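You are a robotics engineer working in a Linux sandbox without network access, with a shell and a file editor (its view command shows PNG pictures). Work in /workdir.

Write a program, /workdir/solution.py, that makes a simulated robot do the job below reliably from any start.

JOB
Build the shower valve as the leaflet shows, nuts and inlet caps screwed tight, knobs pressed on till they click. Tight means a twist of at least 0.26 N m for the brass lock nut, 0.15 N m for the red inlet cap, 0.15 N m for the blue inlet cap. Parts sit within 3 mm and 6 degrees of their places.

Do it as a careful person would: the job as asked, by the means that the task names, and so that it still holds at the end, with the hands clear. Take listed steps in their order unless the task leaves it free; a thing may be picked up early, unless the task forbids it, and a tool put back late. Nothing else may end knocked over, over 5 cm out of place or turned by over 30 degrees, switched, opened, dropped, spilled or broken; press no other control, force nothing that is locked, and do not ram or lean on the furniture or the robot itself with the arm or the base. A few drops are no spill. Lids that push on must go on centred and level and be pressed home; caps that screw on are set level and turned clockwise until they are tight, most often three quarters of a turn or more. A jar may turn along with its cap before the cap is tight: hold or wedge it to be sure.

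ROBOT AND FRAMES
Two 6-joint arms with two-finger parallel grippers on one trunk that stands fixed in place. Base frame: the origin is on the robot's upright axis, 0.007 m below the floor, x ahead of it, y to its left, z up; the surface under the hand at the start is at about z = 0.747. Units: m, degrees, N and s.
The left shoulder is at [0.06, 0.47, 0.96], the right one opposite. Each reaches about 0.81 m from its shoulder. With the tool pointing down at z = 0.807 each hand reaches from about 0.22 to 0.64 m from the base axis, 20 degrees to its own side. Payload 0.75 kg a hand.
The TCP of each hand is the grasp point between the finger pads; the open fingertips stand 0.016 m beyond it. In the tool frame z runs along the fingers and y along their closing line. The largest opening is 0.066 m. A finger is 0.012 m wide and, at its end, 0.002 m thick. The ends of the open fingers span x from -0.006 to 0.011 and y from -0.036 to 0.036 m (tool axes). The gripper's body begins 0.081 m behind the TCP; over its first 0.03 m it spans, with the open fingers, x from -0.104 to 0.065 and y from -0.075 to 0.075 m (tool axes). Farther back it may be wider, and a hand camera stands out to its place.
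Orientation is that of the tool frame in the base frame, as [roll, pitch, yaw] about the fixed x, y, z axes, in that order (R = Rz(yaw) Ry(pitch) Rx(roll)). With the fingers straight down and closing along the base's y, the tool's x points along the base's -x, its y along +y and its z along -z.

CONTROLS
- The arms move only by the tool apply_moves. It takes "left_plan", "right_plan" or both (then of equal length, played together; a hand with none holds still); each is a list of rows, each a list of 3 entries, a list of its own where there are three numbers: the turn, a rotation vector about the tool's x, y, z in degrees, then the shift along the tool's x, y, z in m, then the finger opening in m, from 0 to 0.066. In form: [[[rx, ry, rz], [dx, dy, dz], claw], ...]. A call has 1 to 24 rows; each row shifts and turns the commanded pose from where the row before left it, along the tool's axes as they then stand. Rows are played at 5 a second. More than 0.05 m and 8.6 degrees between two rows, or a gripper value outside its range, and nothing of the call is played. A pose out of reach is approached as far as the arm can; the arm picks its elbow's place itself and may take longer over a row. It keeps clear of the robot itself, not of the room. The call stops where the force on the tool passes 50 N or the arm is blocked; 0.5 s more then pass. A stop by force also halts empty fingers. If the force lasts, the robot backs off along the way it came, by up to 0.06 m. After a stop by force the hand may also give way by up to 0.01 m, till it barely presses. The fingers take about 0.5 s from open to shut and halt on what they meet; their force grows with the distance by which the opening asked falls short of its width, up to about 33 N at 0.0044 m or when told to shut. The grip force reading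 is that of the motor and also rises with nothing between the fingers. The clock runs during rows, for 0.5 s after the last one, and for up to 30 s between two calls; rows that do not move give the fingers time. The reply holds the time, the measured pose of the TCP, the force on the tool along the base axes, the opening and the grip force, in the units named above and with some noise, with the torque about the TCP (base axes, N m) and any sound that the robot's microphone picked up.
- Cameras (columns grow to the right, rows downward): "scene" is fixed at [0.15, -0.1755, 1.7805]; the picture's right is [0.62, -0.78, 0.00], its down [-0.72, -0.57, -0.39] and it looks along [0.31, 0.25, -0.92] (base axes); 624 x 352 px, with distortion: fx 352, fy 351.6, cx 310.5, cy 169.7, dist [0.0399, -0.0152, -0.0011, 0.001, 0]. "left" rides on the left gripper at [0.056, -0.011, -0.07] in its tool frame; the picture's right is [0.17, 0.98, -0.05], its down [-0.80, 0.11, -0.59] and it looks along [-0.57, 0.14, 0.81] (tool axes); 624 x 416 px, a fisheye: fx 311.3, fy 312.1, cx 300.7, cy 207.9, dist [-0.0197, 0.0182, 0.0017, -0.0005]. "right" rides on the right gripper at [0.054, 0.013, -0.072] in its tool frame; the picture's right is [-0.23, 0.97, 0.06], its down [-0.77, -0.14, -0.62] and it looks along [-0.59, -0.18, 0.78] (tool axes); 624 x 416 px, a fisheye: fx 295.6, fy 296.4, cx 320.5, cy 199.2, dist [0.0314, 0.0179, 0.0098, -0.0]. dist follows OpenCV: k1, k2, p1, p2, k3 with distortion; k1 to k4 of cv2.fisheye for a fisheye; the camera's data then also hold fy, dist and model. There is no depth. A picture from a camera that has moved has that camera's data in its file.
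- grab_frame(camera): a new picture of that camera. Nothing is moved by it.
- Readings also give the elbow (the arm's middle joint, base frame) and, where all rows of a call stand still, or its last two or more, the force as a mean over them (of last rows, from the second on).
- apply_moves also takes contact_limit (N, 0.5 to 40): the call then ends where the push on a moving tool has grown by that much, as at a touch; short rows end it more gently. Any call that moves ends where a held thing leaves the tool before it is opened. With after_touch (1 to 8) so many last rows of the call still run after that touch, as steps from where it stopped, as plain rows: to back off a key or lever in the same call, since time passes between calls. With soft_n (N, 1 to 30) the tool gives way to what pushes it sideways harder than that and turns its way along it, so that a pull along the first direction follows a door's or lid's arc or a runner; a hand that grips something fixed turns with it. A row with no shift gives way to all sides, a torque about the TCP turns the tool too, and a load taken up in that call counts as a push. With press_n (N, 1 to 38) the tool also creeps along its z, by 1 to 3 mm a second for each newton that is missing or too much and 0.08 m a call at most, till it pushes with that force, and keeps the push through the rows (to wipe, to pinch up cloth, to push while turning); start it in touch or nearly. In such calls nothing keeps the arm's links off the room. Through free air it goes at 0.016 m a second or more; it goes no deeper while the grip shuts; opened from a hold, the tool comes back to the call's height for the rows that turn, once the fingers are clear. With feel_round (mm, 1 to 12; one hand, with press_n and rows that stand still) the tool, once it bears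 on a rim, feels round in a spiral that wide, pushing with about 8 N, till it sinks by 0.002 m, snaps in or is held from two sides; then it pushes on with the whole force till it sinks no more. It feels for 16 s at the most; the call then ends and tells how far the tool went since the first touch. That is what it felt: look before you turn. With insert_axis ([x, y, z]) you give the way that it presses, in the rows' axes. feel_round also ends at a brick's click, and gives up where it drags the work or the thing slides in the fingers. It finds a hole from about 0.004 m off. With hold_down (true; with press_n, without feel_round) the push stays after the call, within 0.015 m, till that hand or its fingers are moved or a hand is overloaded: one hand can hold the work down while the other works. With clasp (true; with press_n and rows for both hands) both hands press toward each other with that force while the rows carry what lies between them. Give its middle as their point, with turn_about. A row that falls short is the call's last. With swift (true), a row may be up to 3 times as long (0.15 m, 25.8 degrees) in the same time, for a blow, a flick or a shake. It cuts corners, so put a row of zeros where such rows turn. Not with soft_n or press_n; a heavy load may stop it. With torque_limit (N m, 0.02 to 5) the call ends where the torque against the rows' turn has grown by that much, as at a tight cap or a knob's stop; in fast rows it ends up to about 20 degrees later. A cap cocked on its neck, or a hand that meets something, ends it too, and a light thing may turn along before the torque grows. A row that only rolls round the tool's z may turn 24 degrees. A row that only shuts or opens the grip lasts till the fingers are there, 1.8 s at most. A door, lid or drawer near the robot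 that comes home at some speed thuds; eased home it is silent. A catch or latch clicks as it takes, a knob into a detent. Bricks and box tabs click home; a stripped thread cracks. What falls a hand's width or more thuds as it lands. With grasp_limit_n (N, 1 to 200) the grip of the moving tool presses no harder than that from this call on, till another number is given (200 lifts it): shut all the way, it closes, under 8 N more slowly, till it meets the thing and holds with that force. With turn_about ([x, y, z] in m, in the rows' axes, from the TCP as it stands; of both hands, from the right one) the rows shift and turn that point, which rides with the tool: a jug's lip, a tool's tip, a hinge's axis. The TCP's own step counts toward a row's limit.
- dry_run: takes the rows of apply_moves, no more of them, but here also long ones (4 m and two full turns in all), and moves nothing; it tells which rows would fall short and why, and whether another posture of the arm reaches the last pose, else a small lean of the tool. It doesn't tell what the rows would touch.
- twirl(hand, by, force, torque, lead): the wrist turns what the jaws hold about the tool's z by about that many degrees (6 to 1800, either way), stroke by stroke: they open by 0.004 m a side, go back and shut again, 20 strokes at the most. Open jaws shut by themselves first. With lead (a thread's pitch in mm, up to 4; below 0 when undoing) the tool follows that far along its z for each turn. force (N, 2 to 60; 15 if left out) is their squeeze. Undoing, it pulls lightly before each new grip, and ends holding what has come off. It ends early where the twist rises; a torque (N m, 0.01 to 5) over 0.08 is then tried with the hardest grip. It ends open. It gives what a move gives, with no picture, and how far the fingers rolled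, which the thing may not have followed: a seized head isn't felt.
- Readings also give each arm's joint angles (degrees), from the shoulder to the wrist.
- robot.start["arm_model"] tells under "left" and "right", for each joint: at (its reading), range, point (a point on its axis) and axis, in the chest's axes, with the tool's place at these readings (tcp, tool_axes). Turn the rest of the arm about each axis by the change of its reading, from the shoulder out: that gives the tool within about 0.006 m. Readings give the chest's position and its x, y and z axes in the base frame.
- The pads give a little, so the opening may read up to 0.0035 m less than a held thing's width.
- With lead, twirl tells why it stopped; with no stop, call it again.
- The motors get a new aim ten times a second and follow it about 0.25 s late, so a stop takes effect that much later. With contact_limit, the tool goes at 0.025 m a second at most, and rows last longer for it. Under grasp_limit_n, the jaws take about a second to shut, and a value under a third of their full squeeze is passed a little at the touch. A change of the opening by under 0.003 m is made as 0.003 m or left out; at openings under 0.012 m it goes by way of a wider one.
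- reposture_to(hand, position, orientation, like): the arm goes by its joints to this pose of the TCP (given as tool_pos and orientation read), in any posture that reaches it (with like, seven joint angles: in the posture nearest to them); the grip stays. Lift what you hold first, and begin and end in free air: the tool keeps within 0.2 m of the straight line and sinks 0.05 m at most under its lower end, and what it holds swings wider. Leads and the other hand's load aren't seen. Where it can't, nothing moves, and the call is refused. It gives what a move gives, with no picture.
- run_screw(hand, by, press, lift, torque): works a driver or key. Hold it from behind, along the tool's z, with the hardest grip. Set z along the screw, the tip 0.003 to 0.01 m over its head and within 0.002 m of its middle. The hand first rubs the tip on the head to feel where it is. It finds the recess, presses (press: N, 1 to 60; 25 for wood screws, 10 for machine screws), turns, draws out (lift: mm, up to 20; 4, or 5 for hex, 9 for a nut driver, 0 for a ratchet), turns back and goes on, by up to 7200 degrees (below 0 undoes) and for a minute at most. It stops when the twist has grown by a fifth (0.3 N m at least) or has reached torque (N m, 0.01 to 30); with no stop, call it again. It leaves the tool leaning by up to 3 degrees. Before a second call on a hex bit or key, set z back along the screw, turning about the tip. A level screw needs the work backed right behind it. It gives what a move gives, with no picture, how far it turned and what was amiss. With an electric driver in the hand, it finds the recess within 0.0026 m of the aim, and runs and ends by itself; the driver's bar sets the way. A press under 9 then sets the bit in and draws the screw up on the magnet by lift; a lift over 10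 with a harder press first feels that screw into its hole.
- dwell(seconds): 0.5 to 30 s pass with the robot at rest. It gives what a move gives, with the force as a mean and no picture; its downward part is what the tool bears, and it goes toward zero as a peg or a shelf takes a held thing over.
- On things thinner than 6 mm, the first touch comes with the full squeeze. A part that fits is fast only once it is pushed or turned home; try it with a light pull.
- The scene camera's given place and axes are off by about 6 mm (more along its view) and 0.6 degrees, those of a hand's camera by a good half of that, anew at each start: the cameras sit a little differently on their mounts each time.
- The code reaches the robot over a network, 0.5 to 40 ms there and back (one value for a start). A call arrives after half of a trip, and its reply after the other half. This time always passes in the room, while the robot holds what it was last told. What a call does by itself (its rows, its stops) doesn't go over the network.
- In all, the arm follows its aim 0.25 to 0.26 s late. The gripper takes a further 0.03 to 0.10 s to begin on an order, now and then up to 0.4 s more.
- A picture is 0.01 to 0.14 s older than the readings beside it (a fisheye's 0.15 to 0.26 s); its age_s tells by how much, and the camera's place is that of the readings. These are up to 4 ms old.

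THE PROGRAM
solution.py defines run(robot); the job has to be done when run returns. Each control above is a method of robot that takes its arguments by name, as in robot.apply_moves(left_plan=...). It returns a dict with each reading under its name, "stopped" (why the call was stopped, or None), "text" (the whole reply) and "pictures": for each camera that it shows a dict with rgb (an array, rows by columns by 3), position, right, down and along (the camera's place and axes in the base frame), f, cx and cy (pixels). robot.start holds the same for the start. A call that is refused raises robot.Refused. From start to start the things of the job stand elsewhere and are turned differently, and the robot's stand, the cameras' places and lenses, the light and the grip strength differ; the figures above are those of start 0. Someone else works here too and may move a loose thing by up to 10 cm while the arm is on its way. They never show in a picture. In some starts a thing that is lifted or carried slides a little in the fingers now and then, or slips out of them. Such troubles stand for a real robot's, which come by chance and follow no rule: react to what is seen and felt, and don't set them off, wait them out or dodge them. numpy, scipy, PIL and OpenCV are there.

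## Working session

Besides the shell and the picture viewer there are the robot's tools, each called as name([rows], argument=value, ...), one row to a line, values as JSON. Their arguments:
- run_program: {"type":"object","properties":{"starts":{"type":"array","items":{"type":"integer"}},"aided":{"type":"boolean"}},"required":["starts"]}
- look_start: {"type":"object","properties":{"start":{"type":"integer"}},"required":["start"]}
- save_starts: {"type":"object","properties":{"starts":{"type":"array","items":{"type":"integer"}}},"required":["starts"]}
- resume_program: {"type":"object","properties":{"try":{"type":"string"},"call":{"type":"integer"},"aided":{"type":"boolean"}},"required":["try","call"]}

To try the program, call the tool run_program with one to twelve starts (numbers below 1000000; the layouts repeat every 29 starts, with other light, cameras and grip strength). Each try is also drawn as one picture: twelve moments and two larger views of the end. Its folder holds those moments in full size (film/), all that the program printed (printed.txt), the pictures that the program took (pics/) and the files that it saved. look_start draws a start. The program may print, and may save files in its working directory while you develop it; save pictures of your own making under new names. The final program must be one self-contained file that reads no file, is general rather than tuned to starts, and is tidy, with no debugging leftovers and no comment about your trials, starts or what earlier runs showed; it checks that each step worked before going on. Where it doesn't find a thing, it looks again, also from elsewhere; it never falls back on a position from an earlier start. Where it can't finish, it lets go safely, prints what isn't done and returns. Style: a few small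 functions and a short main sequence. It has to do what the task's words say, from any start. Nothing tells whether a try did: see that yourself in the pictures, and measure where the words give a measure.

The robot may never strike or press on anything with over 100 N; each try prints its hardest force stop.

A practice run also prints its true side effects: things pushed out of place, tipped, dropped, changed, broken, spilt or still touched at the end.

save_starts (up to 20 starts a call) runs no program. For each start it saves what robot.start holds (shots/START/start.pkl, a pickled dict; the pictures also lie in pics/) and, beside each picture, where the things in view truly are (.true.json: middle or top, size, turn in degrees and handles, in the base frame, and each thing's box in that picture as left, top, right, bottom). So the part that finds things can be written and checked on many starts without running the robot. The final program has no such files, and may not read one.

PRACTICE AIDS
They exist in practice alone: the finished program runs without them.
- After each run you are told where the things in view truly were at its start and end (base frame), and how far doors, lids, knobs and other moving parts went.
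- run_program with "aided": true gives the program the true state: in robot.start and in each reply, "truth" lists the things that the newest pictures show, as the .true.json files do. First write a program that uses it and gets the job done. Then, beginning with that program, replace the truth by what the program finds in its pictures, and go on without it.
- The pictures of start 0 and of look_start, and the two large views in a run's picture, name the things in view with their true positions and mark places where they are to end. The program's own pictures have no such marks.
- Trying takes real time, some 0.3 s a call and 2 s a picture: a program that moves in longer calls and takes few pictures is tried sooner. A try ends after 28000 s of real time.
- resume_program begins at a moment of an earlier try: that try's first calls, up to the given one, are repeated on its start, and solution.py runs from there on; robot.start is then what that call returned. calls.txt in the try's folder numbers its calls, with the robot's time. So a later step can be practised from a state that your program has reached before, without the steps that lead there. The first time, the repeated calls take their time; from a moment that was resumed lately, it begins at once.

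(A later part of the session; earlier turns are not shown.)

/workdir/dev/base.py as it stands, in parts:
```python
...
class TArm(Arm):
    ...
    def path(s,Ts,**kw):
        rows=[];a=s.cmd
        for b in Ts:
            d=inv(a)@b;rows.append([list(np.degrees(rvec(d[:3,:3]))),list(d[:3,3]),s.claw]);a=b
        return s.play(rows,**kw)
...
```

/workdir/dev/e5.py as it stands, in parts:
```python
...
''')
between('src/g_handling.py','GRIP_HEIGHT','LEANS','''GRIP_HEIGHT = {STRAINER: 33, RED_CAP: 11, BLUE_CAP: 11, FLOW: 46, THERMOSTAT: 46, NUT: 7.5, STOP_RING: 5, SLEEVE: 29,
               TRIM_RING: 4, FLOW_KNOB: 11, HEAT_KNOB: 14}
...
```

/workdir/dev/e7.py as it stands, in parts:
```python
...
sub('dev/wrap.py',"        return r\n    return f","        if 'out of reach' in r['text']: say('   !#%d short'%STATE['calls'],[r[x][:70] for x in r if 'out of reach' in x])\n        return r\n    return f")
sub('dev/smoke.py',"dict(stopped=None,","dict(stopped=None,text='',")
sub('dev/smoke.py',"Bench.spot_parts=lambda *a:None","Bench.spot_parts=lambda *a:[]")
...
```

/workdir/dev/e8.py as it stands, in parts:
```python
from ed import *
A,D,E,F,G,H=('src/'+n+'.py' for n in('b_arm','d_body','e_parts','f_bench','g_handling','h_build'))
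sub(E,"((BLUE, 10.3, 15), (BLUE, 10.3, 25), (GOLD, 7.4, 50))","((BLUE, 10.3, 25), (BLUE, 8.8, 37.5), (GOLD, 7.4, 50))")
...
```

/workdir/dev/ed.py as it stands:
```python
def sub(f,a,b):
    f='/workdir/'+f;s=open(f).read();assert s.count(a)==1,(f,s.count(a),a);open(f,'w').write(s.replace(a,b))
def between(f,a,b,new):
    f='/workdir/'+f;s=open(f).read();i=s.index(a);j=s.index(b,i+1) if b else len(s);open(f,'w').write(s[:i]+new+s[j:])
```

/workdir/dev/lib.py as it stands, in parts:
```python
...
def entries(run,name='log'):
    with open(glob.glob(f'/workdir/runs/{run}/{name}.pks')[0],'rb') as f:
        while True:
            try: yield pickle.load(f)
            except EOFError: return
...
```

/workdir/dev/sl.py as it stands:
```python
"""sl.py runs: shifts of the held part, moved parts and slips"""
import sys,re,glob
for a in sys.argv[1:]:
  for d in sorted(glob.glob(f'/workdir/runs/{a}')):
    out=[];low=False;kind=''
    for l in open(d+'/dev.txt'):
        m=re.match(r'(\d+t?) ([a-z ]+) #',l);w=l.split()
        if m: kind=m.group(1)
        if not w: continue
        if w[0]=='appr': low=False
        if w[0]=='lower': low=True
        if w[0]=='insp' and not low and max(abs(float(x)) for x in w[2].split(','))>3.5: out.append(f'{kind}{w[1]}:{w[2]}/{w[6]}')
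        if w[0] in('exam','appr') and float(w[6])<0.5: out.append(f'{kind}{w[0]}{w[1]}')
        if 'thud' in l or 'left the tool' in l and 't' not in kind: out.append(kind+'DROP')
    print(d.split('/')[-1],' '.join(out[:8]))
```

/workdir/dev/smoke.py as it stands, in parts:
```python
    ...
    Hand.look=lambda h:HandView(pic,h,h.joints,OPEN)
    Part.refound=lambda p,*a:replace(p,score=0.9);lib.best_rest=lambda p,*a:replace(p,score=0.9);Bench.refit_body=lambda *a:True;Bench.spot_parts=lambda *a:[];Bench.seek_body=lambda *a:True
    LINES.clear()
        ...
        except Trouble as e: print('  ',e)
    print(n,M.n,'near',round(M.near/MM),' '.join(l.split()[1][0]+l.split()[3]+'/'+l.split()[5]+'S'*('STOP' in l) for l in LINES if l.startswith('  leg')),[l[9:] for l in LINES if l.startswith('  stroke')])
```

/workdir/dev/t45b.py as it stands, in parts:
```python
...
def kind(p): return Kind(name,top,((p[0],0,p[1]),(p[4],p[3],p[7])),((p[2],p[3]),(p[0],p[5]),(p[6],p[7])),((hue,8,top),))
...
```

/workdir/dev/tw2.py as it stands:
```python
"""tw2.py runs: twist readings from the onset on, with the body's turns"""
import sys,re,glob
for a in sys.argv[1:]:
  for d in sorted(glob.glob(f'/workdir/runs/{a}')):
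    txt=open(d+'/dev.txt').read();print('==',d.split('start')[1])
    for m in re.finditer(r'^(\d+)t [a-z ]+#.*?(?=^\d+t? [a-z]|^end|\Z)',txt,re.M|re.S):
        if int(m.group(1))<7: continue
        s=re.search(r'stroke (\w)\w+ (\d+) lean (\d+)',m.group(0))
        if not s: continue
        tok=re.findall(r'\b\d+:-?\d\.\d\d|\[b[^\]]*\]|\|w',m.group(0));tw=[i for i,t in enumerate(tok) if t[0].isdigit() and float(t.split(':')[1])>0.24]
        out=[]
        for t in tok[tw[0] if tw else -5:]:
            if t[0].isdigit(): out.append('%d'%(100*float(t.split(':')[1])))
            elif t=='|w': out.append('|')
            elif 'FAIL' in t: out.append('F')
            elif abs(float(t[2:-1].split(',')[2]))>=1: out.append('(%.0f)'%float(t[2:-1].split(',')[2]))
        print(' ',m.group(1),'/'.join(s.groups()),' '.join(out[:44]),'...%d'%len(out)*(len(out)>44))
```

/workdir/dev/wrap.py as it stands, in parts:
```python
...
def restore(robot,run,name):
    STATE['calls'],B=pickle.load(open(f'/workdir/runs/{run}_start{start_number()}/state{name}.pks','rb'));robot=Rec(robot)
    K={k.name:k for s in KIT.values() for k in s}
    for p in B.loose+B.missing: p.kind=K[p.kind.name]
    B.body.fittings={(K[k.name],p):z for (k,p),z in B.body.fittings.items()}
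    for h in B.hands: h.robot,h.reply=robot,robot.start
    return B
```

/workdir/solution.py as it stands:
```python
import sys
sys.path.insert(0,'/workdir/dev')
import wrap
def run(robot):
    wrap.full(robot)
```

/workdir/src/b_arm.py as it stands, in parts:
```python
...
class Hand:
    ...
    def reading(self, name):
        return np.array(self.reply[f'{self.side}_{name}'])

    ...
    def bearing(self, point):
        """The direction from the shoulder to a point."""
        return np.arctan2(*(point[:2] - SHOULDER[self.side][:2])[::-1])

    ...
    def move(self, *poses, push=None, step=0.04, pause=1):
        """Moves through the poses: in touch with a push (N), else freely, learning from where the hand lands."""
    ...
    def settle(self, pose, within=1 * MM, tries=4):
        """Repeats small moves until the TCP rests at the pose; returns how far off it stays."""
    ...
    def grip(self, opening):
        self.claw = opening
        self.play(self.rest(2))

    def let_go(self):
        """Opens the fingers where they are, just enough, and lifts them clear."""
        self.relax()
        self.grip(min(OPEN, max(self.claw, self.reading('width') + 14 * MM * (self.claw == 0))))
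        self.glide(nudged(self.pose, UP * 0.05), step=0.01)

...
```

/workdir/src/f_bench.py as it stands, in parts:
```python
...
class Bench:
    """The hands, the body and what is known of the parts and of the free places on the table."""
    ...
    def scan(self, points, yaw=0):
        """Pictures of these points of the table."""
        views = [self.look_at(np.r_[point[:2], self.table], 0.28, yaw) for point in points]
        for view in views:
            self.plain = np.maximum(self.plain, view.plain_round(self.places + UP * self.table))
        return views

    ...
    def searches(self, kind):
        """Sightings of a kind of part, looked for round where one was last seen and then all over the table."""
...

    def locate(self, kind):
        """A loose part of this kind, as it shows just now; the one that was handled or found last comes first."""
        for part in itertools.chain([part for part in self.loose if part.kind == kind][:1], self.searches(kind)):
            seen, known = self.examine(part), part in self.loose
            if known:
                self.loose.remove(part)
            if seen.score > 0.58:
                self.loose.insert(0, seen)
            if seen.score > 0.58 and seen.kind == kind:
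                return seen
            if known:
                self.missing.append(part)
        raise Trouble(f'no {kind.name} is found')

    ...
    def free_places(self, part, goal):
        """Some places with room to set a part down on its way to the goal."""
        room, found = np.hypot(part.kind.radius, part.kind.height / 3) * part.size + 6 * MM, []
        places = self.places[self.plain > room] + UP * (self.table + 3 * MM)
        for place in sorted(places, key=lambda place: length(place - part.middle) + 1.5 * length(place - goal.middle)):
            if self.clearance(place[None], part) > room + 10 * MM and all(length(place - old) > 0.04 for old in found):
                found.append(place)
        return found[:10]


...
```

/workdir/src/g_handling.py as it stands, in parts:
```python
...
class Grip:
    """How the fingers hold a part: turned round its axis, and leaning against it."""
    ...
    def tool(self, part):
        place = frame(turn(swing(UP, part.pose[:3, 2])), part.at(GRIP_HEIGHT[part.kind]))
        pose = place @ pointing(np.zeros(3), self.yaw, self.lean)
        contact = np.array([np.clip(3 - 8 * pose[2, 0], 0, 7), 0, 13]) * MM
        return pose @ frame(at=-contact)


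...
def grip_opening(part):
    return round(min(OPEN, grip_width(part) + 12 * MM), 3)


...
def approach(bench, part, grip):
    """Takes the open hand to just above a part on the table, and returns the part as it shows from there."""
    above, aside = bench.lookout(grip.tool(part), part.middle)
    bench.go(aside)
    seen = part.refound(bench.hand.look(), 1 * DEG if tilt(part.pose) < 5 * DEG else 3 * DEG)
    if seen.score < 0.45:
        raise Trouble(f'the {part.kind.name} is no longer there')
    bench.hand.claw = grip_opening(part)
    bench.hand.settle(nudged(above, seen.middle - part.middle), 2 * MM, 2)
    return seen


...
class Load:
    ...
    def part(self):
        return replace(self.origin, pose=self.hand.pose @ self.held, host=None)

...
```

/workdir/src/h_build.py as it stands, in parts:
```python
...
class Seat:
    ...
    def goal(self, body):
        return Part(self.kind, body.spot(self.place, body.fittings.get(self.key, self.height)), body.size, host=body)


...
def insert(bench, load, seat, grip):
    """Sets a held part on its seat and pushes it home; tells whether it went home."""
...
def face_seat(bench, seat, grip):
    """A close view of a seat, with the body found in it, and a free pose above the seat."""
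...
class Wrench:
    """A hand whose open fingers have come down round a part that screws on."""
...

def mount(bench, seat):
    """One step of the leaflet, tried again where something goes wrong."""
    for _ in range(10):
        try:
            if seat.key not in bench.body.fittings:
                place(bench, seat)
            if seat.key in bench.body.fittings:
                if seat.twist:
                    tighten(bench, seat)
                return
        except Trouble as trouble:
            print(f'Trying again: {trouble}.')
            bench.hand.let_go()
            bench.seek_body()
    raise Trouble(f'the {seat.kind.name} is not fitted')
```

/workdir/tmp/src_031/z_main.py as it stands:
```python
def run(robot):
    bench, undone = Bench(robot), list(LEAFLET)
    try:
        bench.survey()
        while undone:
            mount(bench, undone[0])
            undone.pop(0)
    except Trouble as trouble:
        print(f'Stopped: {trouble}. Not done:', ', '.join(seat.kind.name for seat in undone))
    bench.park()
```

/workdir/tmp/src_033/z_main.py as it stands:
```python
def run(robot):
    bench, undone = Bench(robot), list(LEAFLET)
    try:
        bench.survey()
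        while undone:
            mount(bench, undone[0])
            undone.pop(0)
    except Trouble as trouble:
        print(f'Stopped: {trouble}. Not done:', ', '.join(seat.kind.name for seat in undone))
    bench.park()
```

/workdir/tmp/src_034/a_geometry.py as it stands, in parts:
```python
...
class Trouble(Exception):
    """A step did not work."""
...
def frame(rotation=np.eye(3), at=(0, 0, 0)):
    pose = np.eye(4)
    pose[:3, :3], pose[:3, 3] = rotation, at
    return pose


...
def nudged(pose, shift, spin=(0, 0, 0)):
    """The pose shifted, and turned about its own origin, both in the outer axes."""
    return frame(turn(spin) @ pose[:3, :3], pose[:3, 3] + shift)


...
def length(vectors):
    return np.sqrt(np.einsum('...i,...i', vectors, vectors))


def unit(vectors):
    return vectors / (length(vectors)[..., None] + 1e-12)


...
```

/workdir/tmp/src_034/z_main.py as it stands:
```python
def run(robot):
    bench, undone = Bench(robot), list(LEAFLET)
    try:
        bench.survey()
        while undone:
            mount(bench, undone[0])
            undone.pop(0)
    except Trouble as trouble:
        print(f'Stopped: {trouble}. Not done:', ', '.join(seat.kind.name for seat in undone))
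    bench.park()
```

View /workdir/tmp/a.png

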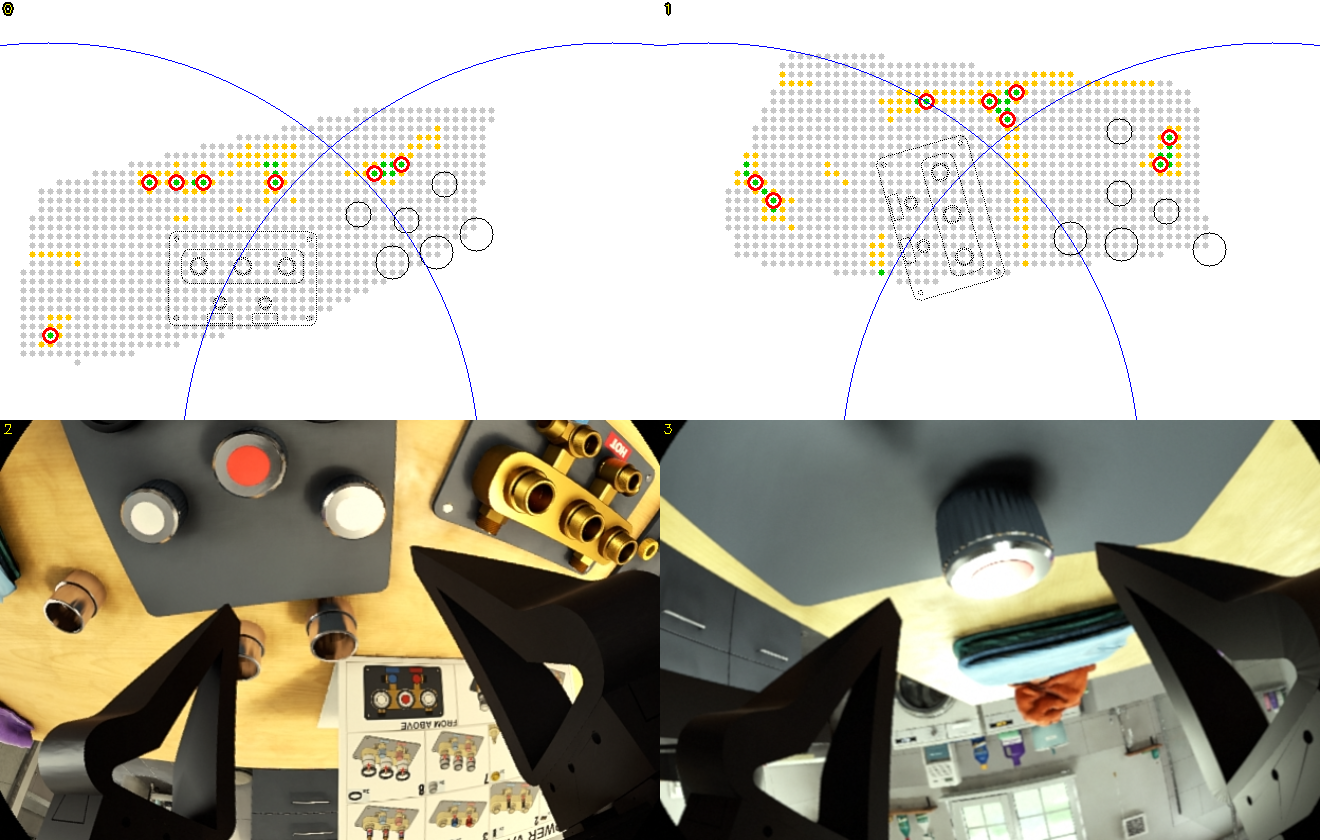

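```bash
cd /workdir/dev && cp -r ../src ../tmp/src_037 && grep -h " appr " ../runs/03[347]*/dev.txt | awk '$7<0.56{print $7":"$3}' | sort -n | tr '\n' ' '; cat > e9.py <<'EOF'
from ed import *
A,D,E,F,G,H=('src/'+n+'.py' for n in('b_arm','d_body','e_parts','f_bench','g_handling','h_build'))
sub(H,'''def mount(bench, seat):
    """One step of the leaflet, tried again where something goes wrong."""
''','''def allot(bench, seat):
    """Chooses among like parts, so that the seat farthest from their arm gets the one nearest to the other arm."""
    other, own = (SHOULDER[side] for side in sorted(KIT, key=lambda side: seat.kind in KIT[side]))
    seats = [each for each in LEAFLET if each.kind == seat.kind and each.key not in bench.body.fittings]
    rank = sorted(seats, key=lambda each: -length(each.goal(bench.body).middle - own)).index(seat)
    chosen = sorted(bench.known(seat.kind), key=lambda part: length(part.middle - other))[:rank + 1][-1:]
    bench.loose.sort(key=lambda part: part not in chosen)


def mount(bench, seat):
    """One step of the leaflet, tried again where something goes wrong."""
    allot(bench, seat)
''')
sub(F,"itertools.chain([part for part in self.loose if part.kind == kind][:1], self.searches(kind))","itertools.chain(self.known(kind)[:1], self.searches(kind))")
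sub(F,"    def locate(self, kind):","""    def known(self, kind):
        return [part for part in self.loose if part.kind == kind]

    def locate(self, kind):""")
sub(F,'''        """Some places with room to set a part down on its way to the goal."""
''','''        """Looks over the middle of the table, and returns places to set a part down on its way to the goal."""
        self.scan([(0.38, 0), (0.48, -0.08), (0.48, 0.08)])
''')
sub(G,"""    if seen.score < 0.45:
        raise Trouble(f'the {part.kind.name} is no longer there')""","""    if seen.score < 0.45:
        bench.failed_grips.append(grip.tool(part))
        raise Trouble(f'the {part.kind.name} no longer shows where it was')""")
sub('dev/smoke.py',"Bench.seek_body=lambda *a:True","Bench.seek_body=lambda *a:True;Bench.scan=lambda *a:[]\n    def draw(w): w.bench.body.pose=nudged(w.bench.body.pose,0.028*unit(w.way_home))\n    Wrench.draw_body=draw")
sub('dev/smoke.py',"[l[9:] for l in LINES if l.startswith('  stroke')]","' '.join(l[9]+l.split()[2] for l in LINES if l.startswith('  stroke'))")
sub('dev/smoke.py',"l.split()[1][0]+l.split()[3]+'/'+l.split()[5]+'S'*('STOP' in l) for l in LINES if l.startswith('  leg'))","l.split()[1][0]+l.split()[3]+'S'*('STOP' in l) if float(l.split()[3])>2.4 or 'STOP' in l else l.split()[1][0] for l in LINES if l.startswith('  leg'))")
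EOF
python e9.py; (python smoke.py 037 51 82 45 48 46 47 42 55 62 85 72 73 > ../tmp/s0.txt 2>&1;  python smoke.py 034 78 31 > ../tmp/s2.txt 2>&1) & (python smoke.py 033 30 32 34 35 36 37 38 41 50 52 54 > ../tmp/s1.txt 2>&1; python smoke.py 034 40 57 > ../tmp/s3.txt 2>&1) ; wait; cat ../tmp/s[0-3].txt | uniq | cut -c1-200
```

```text
0.00:0.0,0.0,0.0 0.00:0.0,0.0,0.0 0.00:0.0,0.0,0.0 0.01:0.0,0.0,0.0 0.01:0.0,0.5,0.1 0.02:-0.5,0.5,-0.1 0.02:0.1,0.2,-0.1 0.05:-0.0,-0.1,-0.2 0.05:0.0,0.0,0.0 0.05:0.3,-0.4,0.1 0.11:1.4,4.3,2.1 0.18:-0.1,-1.8,-0.5 0.31:0.1,0.4,0.8 0.38:0.1,0.0,0.3 0.38:0.2,0.2,0.6 0.38:0.2,0.4,1.3 0.39:-0.0,0.5,1.3 0.39:0.5,0.3,0.9 0.39:0.5,0.9,1.1 0.40:0.1,-0.2,0.9 0.41:0.3,0.2,0.8 0.41:0.4,0.7,0.9 0.45:0.7,-0.3,0.3 0.52:0.4,1.3,0.1 0.55:-2.1,-0.2,-9.2 0.55:0.1,-0.1,-0.2 51 557 near 36 l l l l l l l l l l l l3.2 r3.7 r l r r l r r l300 l300 l300 l300 l300
82 583 near 106 l l l l l l l2.5 l l l l r7.8 r r l4.2 r r r3.0 r r l110 l300 l40 l100 l140 l300
45 600 near 92 l l l l l l l l l l l r2.0S l r3.4 r l3.5 r r r4.0 r r l300 l300 l300 l300 l300
48 574 near 62 l l l l l l l2.8 l l l l r3.6 r r l r2.6 r r r r l300 l300 l110 l300 l300
46 574 near 27 l l l l l l l l l l l r r r r r r r r r l300 l300 l130 l300 l300
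47 569 near 31 l l l l l l l l l l l r r r r r r r r r l300 l300 l300 l300 l300
42 575 near 104 l l l l l l l l l l l r r r r r r r r r l300 l300 l130 l130 r300
55 577 near 34 l l l l l l l l l l l r2.9 r r l r r r r r l300 l300 l110 l300 l300
62 576 near 32 l l l l l l l l l l l r r r r r r r r r l300 l300 l110 l300 l300
85 576 near 91 l l l l l l l l l l l r r2.8 r r r r r r r l110 l300 r30 r90 r140 r300
72 571 near 22 l l l l l l l l l l l r r r r r r r r r l300 l300 r120 r300 l150
73 578 near 22 l l l l l l l l l l l l r r l l r r l r l300 l300 l300 l300 l300
30 573 near 101 l l l l2.6 l l l l l l l r r r r r r r r r r300 r110 r300 r110 l35 l80
32 557 near 57 l l l l l l l l l l l r r r l r r l r r l300 l300 l110 l300 l300
34 580 near 104 l l l l2.5 l l l l l l l r r2.5 r2.7 r r r3.2 r r r3.2 r140 r90 l110 l100 l40 l80
35 585 near 56 l l l l l l l l l l l r r r r r r r r r r110 l300 r300 l190 l300
36 627 near 103 l l l l l3.1 l l l4.5 l l l r r r r r r r r r l80 l120 r20 r20 r80 r130 r300
   skip thermostat cartridge
37 571 near 63 l l l l l l l l l l r r r r r r r r r r300 r110 l300 l300 l300
   skip flow cartridge
38 581 near 35 l l l l l l l l l l r r r r r r r r r r300 r300 l160 r300 r300
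41 586 near 38 l l l l l l l l l l l r r r r r r r r r l120 l300 r40 r100 l120 l300
50 575 near 50 l r l l2.8 l l l3.1 l l l3.1 l r r r r r r r r r r300 r300 r300 r120 r110
   skip flow cartridge
52 586 near 56 l l l l l l l l l l r r r r r r r r r l300 r300 l300 l110 r130
54 573 near 108 l l l l l l2.5 l l2.7 l l l r2.6 r r l r r r r r l110 l160 l0 l30 l70 l140 l300
   skip flow cartridge
78 597 near 46 l l l l l l l l l l r0.2S l r r l r r r2.8 r r l300 l300 l130 l300 l300
   skip stop ring
31 555 near 72 l l l l l l l l l l r r r2.7 r r l r r l l300 l120 l300 l300 l120
40 570 near 42 l l l l l l l l l l l r r r r r r r r r r300 l120 r300 r300 r300
57 571 near 37 l l l l l l l l l r l r r r r r r r r r l300 r300 l300 r140 r300
```

```bash
cd /workdir/dev; python - <<'EOF'
from ed import *
sub('src/g_handling.py',"    if seen.score < 0.45:\n        bench.failed","    if seen.score < 0.3:\n        bench.failed")
EOF
grep "short" ../runs/037*/dev.txt | cut -c1-160 | head; python tw2.py '037*' | cut -c1-150 | paste -sd' ' | sed 's/== /\n/g; s/  */ /g'; python sl.py '037*' | cut -c1-260
```

```text
../runs/037_start45/dev.txt:  lower #1589 0:1.3,-0.3,40.6/0 0:-0.3,0.2,32.9/1 0:-0.2,0.6,27.6/1 0:-0.7,-1.2,17.5/1 0:-0.6,-1.1,8.8/1 0:-0.4,-0.6,2.4/1 0:0.5,2.1
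../runs/037_start48/dev.txt:  lower #1382 0:0.7,-2.2,39.7/0 0:0.6,-2.3,31.4/4 0:2.0,0.9,30.8/7 5:0.5,0.2,44.2/0 10:-4.9,-4.5,30.3/7 5:-1.2,-1.3,29.1/4 10:-2.9,-
../runs/037_start48/dev.txt:  lower #1403 0:-1.1,-1.9,14.4/0 0:-0.8,-0.9,0.5/1 0:0.4,0.4,0.4/4 5:0.5,0.7,-0.1/7 10:0.3,0.5,-0.1/11 15:-0.6,-0.8,-0.1/16    !#141
../runs/037_start51/dev.txt:   !#214 short ["row 14 (row 14: the arm would meet the robot's body; short by 0.003 m "]
../runs/037_start51/dev.txt:   !#217 short ["row 10 (row 10: the arm would meet the robot's body; short by 0.002 m "]
../runs/037_start51/dev.txt:   !#1222 short ["row 11 (row 11: the arm would meet the robot's body; short by 0.004 m "]
../runs/037_start82/dev.txt:  lower #1678 0:-0.4,0.3,42.2/0 0:-0.5,0.5,39.3/0 0:0.0,0.9,39.0/1 5:-1.0,-3.3,24.8/-2 0:0.2,-0.8,22.8/3 0:0.3,-0.9,20.4/4 0:-0.2,-0
../runs/037_start82/dev.txt:  lower #1696 0:-1.3,0.2,36.9/0 0:-0.7,1.0,29.1/1 0:0.9,1.3,28.2/-2 5:-2.1,-2.8,8.6/-4 0:0.0,0.4,3.3/5 0:0.4,0.8,3.3/5 5:0.6,1.0,3.1
../runs/037_start82/dev.txt:  lower #1953 0:0.6,0.8,27.6/2 5:-3.4,-3.3,7.7/-2 0:-1.9,0.2,2.7/5 0:-1.7,0.7,2.6/6 5:-0.9,1.5,2.2/11 10:-1.3,0.5,1.3/17 15:-2.0,-0.

42 7 l/130/10 28 47 | 8 l/130/10 45 | 61 | 9 r/300/0 31 38 16 31 | 42 | 
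45 7 l/300/0 41 28 23 16 24 | 18 27 27 31 26 | 15 24 28 25 23 36 | 8 l/300/0 27 | 37 38 31 17 12 | 28 33 | 9 l/300/0 28 27 20 24 | 24 23 20 21 28 | 30 23 18 25 26 | 38 22 23 24 33 | 24 28 24 22 30 | 38 | (-1) 
46 7 l/110/5 28 38 36 | 51 | 8 l/300/0 31 38 49 | 9 l/300/0 30 39 57 | 
47 7 l/300/0 33 | 12 23 42 38 | 8 l/300/0 27 40 36 | 45 | 9 l/300/0 28 25 27 | 24 11 34 41 42 | 
48 7 l/110/15 27 48 38 | 8 l/300/0 26 48 | 9 l/300/0 43 59 | 
51 7 l/300/0 36 42 | (-2) 8 l/300/0 34 55 | 9 l/300/0 35 55 | (-4) 
55 7 l/130/15 52 | 34 | 8 l/300/0 30 13 30 40 | 24 50 | 9 l/300/0 48 | 
62 7 l/190/5 34 28 23 36 43 | 34 | 8 l/300/0 30 34 39 36 | 9 l/300/0 40 35 28 21 32 | 
72 7 r/110/5 28 37 43 | 8 r/300/0 31 20 39 42 | 9 l/160/5 28 40 38 | 
73 7 l/300/0 31 56 | 8 l/300/0 52 | 9 l/300/0 28 40 (-4) 56 | (-4) 
82 7 l/40/25 25 28 10 16 23 | 34 56 | 8 l/110/5 40 86 | 9 l/300/0 37 39 73 | 
85 7 r/35/30 26 38 46 38 37 | 25 26 33 | 8 r/110/5 34 27 | 41 35 | 9 l/160/5 35 38 28 26 33 | 34 | 
037_start42 2#224:1.5,0.1,-3.9/0.89 13#1656:-0.8,-0.4,4.3/0.75
037_start45 2appr#212 9DROP
037_start46 7DROP 8appr#1064 8exam#1081 8DROP
037_start47 10appr#1489 10exam#1506
037_start48 11#1381:1.0,4.1,-4.3/0.65 18appr#1720 18appr#1732 18appr#1744 18appr#1756 18appr#1768 18appr#1780 18appr#1792
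037_start51 
037_start55 
037_start62 19DROP
037_start72 18DROP
037_start73 3#421:0.2,0.2,-4.3/0.82 11#1424:-0.6,1.0,-4.8/0.71
037_start82 15#1994:0.8,0.9,-3.6/0.70 19appr#2136 19exam#2152
037_start85 17#1873:0.8,0.3,-13.4/0.75
```

```bash
cd /workdir/dev; cat > tw3.py <<'EOF'
from lib import *
import re
run,i=sys.argv[1],sys.argv[2];txt=open(f'/workdir/runs/{run}/dev.txt').read()
a=int(re.search(rf'^{i}t .*#(\d+)',txt,re.M).group(1));b=int(re.search(rf'^{int(i)+1} .*#(\d+)',txt,re.M).group(1));rows=[]
for c,n,k,r in entries(run,'moves'):
    if a<c<b and n=='apply_moves':
        s='left' if 'left_plan' in k else 'right'
        if k[s+'_plan'][-1][2]==0: rows.append((c,round(sum(x[0][2] for x in k[s+'_plan'])),r[s+'_joint angles'][-1],round(r[s+'_tool_pos'][2]*1000,1),r[s+'_wrist_force'],r[s+'_moment'][2],round(r[s+'_width']*1000,1),r[s+'_grip_force']))
free=[r[5] for r in rows[:35] if r[1]>5];print('free',np.mean(free),np.std(free))
for r in rows[-int(sys.argv[3]):][:int(sys.argv[4])]: print(*r)
EOF
python tw3.py 037_start45 9 48 36
```

```text
free 0.033125 0.02627231194622963
1372 10 -90.7 808.6 [0.7, 0.4, 2.8] 0.03 32.4 33.2
1373 10 -100.9 808.6 [3.6, -1.9, 0.7] 0.04 32.2 33.8
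1374 10 -111.0 808.8 [6.8, -7.0, 0.1] 0.02 32.2 32.6
1375 10 -120.7 808.8 [8.2, -6.0, -0.1] 0.01 32.2 32.8
1376 10 -131.1 808.5 [6.5, -8.0, 1.1] 0.01 32.2 32.9
1377 10 -141.0 808.5 [7.2, -8.0, -0.2] 0.12 32.2 32.9
1378 10 -150.5 808.4 [4.5, -3.3, 2.7] 0.16 32.2 32.9
1381 -1 -150.5 808.4 [1.4, -1.9, 2.4] -0.01 32.2 33.3
1390 0 13.4 807.6 [5.3, -7.7, 0.4] -0.03 32.6 32.9
1391 5 8.6 807.5 [8.7, -9.1, 1.6] 0.06 32.4 33.0
1392 5 4.1 807.3 [-5.2, 5.5, 6.2] 0.15 32.4 32.7
1393 5 -0.3 807.3 [-1.8, -0.5, 6.2] 0.24 32.4 32.8
1396 5 -5.0 806.8 [-3.6, 2.5, 5.1] 0.29 32.4 32.8
1399 5 -10.2 806.4 [-1.0, -0.1, 5.5] 0.27 32.4 33.3
1402 5 -15.5 805.5 [3.3, -5.2, 9.6] 0.2 32.4 33.1
1405 5 -20.5 804.9 [-1.5, 1.5, 4.0] 0.24 32.4 32.8
1408 -1 -20.9 804.9 [1.9, -0.6, 3.6] -0.11 32.4 33.4
1417 0 13.7 806.4 [0.9, 0.0, 3.8] 0.03 32.4 33.1
1418 5 9.5 806.1 [7.3, -8.8, 3.9] 0.24 32.6 33.0
1421 5 4.6 805.7 [-2.3, 3.1, 4.7] 0.23 32.6 32.5
1424 5 -0.5 805.2 [-2.6, 2.5, 5.1] 0.2 32.4 33.2
1427 5 -5.3 805.1 [0.8, -1.6, 5.5] 0.21 32.4 32.9
1430 5 -10.1 805.0 [-1.7, 1.2, 3.8] 0.29 32.4 33.1
1433 -2 -10.5 804.9 [3.8, -5.2, 6.8] 0.01 32.4 33.0
1442 0 13.5 807.1 [-3.7, 3.1, 0.6] 0.07 32.4 33.0
1443 5 9.5 806.9 [-3.8, 1.9, 4.7] 0.3 32.6 33.1
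1446 5 4.4 806.3 [4.9, -5.0, 7.0] 0.23 32.6 33.0
1449 5 -0.7 805.9 [1.7, -0.4, 0.8] 0.18 32.6 32.6
1452 5 -5.6 805.9 [1.1, -1.2, 0.5] 0.25 32.4 33.0
1455 5 -10.4 805.7 [-3.8, 3.7, -1.9] 0.26 32.4 33.2
1458 -1 -10.8 805.7 [-5.1, 5.3, -5.5] -0.06 32.4 33.1
1464 0 13.4 806.9 [2.3, -2.3, 0.7] 0.06 32.2 33.2
1465 5 9.9 806.8 [2.6, -3.8, 0.3] 0.38 32.4 33.2
1468 5 4.4 806.2 [-3.8, 4.5, 4.9] 0.22 32.6 33.0
1471 5 -0.5 805.8 [-0.1, -0.9, 5.2] 0.23 32.6 32.6
1474 5 -5.8 805.7 [-0.1, -0.8, 5.5] 0.24 32.4 32.8
```

```bash
cd /workdir/dev; grep "^10 " ../runs/037_start45/dev.txt; cat > exp.py <<'EOF'
import sys
sys.path.insert(0,'/workdir/dev')
import wrap,lib
from lib import *
def run(robot):
    B=wrap.restore(robot,'037','10');seat=LEAFLET[9];h=B.hand
    for gh,lean,dx,push in ((7.5,0,0,0),(3,0,0,0),(-1,0,0,0),(12,0,0,0),(3,0,3,0),(3,0,-3,0),(5,25,0,0),(5,45,0,0)):
        GRIP_HEIGHT[NUT]=gh;part=seat.goal(B.body);b=h.bearing(part.middle)
        G=[Grip(b+y*DEG,lean*DEG) for y in np.arange(25,-26,-2.5)]
        _,above=face_seat(B,seat,G[0]);part=seat.goal(B.body);h.claw=grip_opening(part)
        T=[g.tool(part)@frame(at=X*dx*MM) for g in G]
        h.settle(above,2*MM,2);h.settle(T[0]);h.grip(0);o=[];z=[]
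        for t in T[1:]:
            h.move(t,push=push,pause=2);o.append(int(100*h.reading('moment')[2]));z.append(gap(h.pose,t)[2]/MM)
        w=h.reading('width');h.let_go();p=B.body.pose;face_seat(B,seat,G[10])
        print(gh,lean,dx,'w',w,'z',np.round([z[0],z[-1]],1),'mean',round(np.mean(o[2:])),*o,'body',round(gap(B.body.pose,p)[5]/DEG,1))
EOF
cp exp.py ../solution.py
```

```text
10 stop ring #1517 t 2052 cpu 95
```

```bash
cd /workdir && ls && ls src dev && cat dev/build.sh && cat dev/exp.py && ls runs | tail -20
```

```text
dev
pics
runs
shots
solution.py
src
start0
tmp
dev:
__pycache__
base.py
build.sh
cf.py
cm.py
e1.py
e2.py
e3.py
e4.py
e5.py
e6.py
e7.py
e8.py
e9.py
ed.py
edge.py
ex.py
exp.py
fp.py
full.py
lg.py
lib.py
lw.py
ov.py
pr.py
pr2.py
probe.py
sfm.py
sl.py
smoke.py
sv.py
t1.py
t10.py
t11.py
t12.py
t13.py
t14.py
t15.py
t16.py
t17.py
t18.py
t19.py
t2.py
t20.py
t21.py
t22.py
t23.py
t24.py
t25.py
t26.py
t27.py
t28.py
t29.py
t3.py
t30.py
t31.py
t32.py
t33.py
t34.py
t35.py
t36.py
t37.py
t4.py
t40.py
t41.py
t42.py
t43.py
t44.py
t45.py
t45b.py
t5.py
t6.py
t7.py
t8.py
t9.py
tools.py
tw.py
tw2.py
tw3.py
v38.py
v53.py
wrap.py

src:
a_geometry.py
b_arm.py
c_view.py
d_body.py
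e_parts.py
f_bench.py
g_handling.py
h_build.py
z_main.py
#!/bin/sh
cat /workdir/src/[a-z]_*.py > /workdir/solution.py && python -c "import ast;ast.parse(open('/workdir/solution.py').read())" && wc -l /workdir/solution.py
import sys
sys.path.insert(0,'/workdir/dev')
import wrap,lib
from lib import *
def run(robot):
    B=wrap.restore(robot,'037','10');seat=LEAFLET[9];h=B.hand
    for gh,lean,dx,push in ((7.5,0,0,0),(3,0,0,0),(-1,0,0,0),(12,0,0,0),(3,0,3,0),(3,0,-3,0),(5,25,0,0),(5,45,0,0)):
        GRIP_HEIGHT[NUT]=gh;part=seat.goal(B.body);b=h.bearing(part.middle)
        G=[Grip(b+y*DEG,lean*DEG) for y in np.arange(25,-26,-2.5)]
        _,above=face_seat(B,seat,G[0]);part=seat.goal(B.body);h.claw=grip_opening(part)
        T=[g.tool(part)@frame(at=X*dx*MM) for g in G]
        h.settle(above,2*MM,2);h.settle(T[0]);h.grip(0);o=[];z=[]
        for t in T[1:]:
            h.move(t,push=push,pause=2);o.append(int(100*h.reading('moment')[2]));z.append(gap(h.pose,t)[2]/MM)
        w=h.reading('width');h.let_go();p=B.body.pose;face_seat(B,seat,G[10])
        print(gh,lean,dx,'w',w,'z',np.round([z[0],z[-1]],1),'mean',round(np.mean(o[2:])),*o,'body',round(gap(B.body.pose,p)[5]/DEG,1))
034_start57
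034_start59
034_start65
034_start78
034_start79
034_start83
035_start44
036_start44
037_start42
037_start45
037_start46
037_start47
037_start48
037_start51
037_start55
037_start62
037_start72
037_start73
037_start82
037_start85
```

resume_program(try="037_start45", call=1517, aided=true)

```text
start 45: the program crashed; ended at 2148 s after 80 calls; force stops 0; side effects: none; picture: runs/038_start45/film.png
truly, at the start (base frame, m): shower valve body middle [0.421, 0.108, 0.768], turned -98.0 degrees; flow cartridge middle [0.542, 0.431, 0.785], turned 78.0 degrees; chrome sleeve middle [0.612, -0.108, 0.771], turned 97.0 degrees; trim ring middle [0.471, -0.061, 0.754], turned -28.0 degrees; thermostat cartridge middle [0.562, 0.536, 0.777], turned 64.0 degrees; chrome sleeve middle [0.703, -0.137, 0.762], turned 13.0 degrees; trim ring middle [0.443, -0.151, 0.754], turned 146.0 degrees; flow cartridge middle [0.678, 0.424, 0.777], turned 82.0 degrees; chrome sleeve middle [0.644, -0.301, 0.762], turned -172.0 degrees; trim ring middle [0.426, -0.259, 0.75], turned 146.0 degrees; temperature stop ring middle [0.373, 0.394, 0.754], turned 179.0 degrees; inlet strainer middle [0.327, 0.299, 0.76], turned -86.0 degrees; inlet strainer middle [0.571, 0.293, 0.76], turned 102.0 degrees; brass lock nut middle [0.444, 0.515, 0.756], turned -153.0 degrees; flow knob middle [0.527, -0.148, 0.762], turned -156.0 degrees; brass lock nut middle [0.458, 0.41, 0.756], turned 42.0 degrees
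truly, at the end (base frame, m): shower valve body middle [0.436, 0.108, 0.768], turned -126.0 degrees; flow cartridge middle [0.49, 0.151, 0.796], turned 17.0 degrees; chrome sleeve middle [0.612, -0.108, 0.771], turned 97.0 degrees; trim ring middle [0.471, -0.061, 0.754], turned -28.0 degrees; thermostat cartridge middle [0.451, 0.097, 0.796], turned -14.0 degrees; chrome sleeve middle [0.703, -0.137, 0.762], turned 13.0 degrees; trim ring middle [0.443, -0.151, 0.754], turned 146.0 degrees; flow cartridge middle [0.413, 0.044, 0.796], turned 3.0 degrees; chrome sleeve middle [0.644, -0.301, 0.762], turned -172.0 degrees; trim ring middle [0.426, -0.259, 0.75], turned 146.0 degrees; temperature stop ring middle [0.373, 0.394, 0.754], turned 179.0 degrees; brass lock nut middle [0.451, 0.097, 0.795], turned -71.0 degrees; flow knob middle [0.527, -0.148, 0.762], turned -156.0 degrees; brass lock nut middle [0.49, 0.151, 0.795], turned 159.0 degrees; temperature knob middle [0.531, -0.087, 0.766], turned 81.0 degrees; brass lock nut middle [0.413, 0.044, 0.795], turned 129.0 degrees
7.5 0 0 w 0.0326 z [-1.6 -0.6] mean 30 14 19 15 16 25 35 27 33 28 28 34 34 34 27 37 39 35 32 31 26 body -22.4
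3 0 0 w 0.0324 z [-0.2 -0.8] mean 26 25 16 11 18 18 32 39 33 22 27 19 17 14 22 28 40 42 32 26 21 body -0.7
Traceback (most recent call last):
  File "solution.py", line 10, in run
    _,above=face_seat(B,seat,G[0]);part=seat.goal(B.body);h.claw=grip_opening(part)
                                                                 ~~~~~~~~~~~~^^^^^^
  File "/workdir/src/g_handling.py", line 26, in grip_opening
    return round(min(OPEN, grip_width(part) + 12 * MM), 3)
                           ~~~~~~~~~~^^^^^^
  File "/workdir/src/g_handling.py", line 22, in grip_width
    return 2 * part.size * min(radius for radius, foot, _ in part.kind.drums if foot < GRIP_HEIGHT[part.kind])
                           ~~~^^^^^^^^^^^^^^^^^^^^^^^^^^^^^^^^^^^^^^^^^^^^^^^^^^^^^^^^^^^^^^^^^^^^^^^^^^^^^^^^
ValueError: min() iterable argument is empty
```

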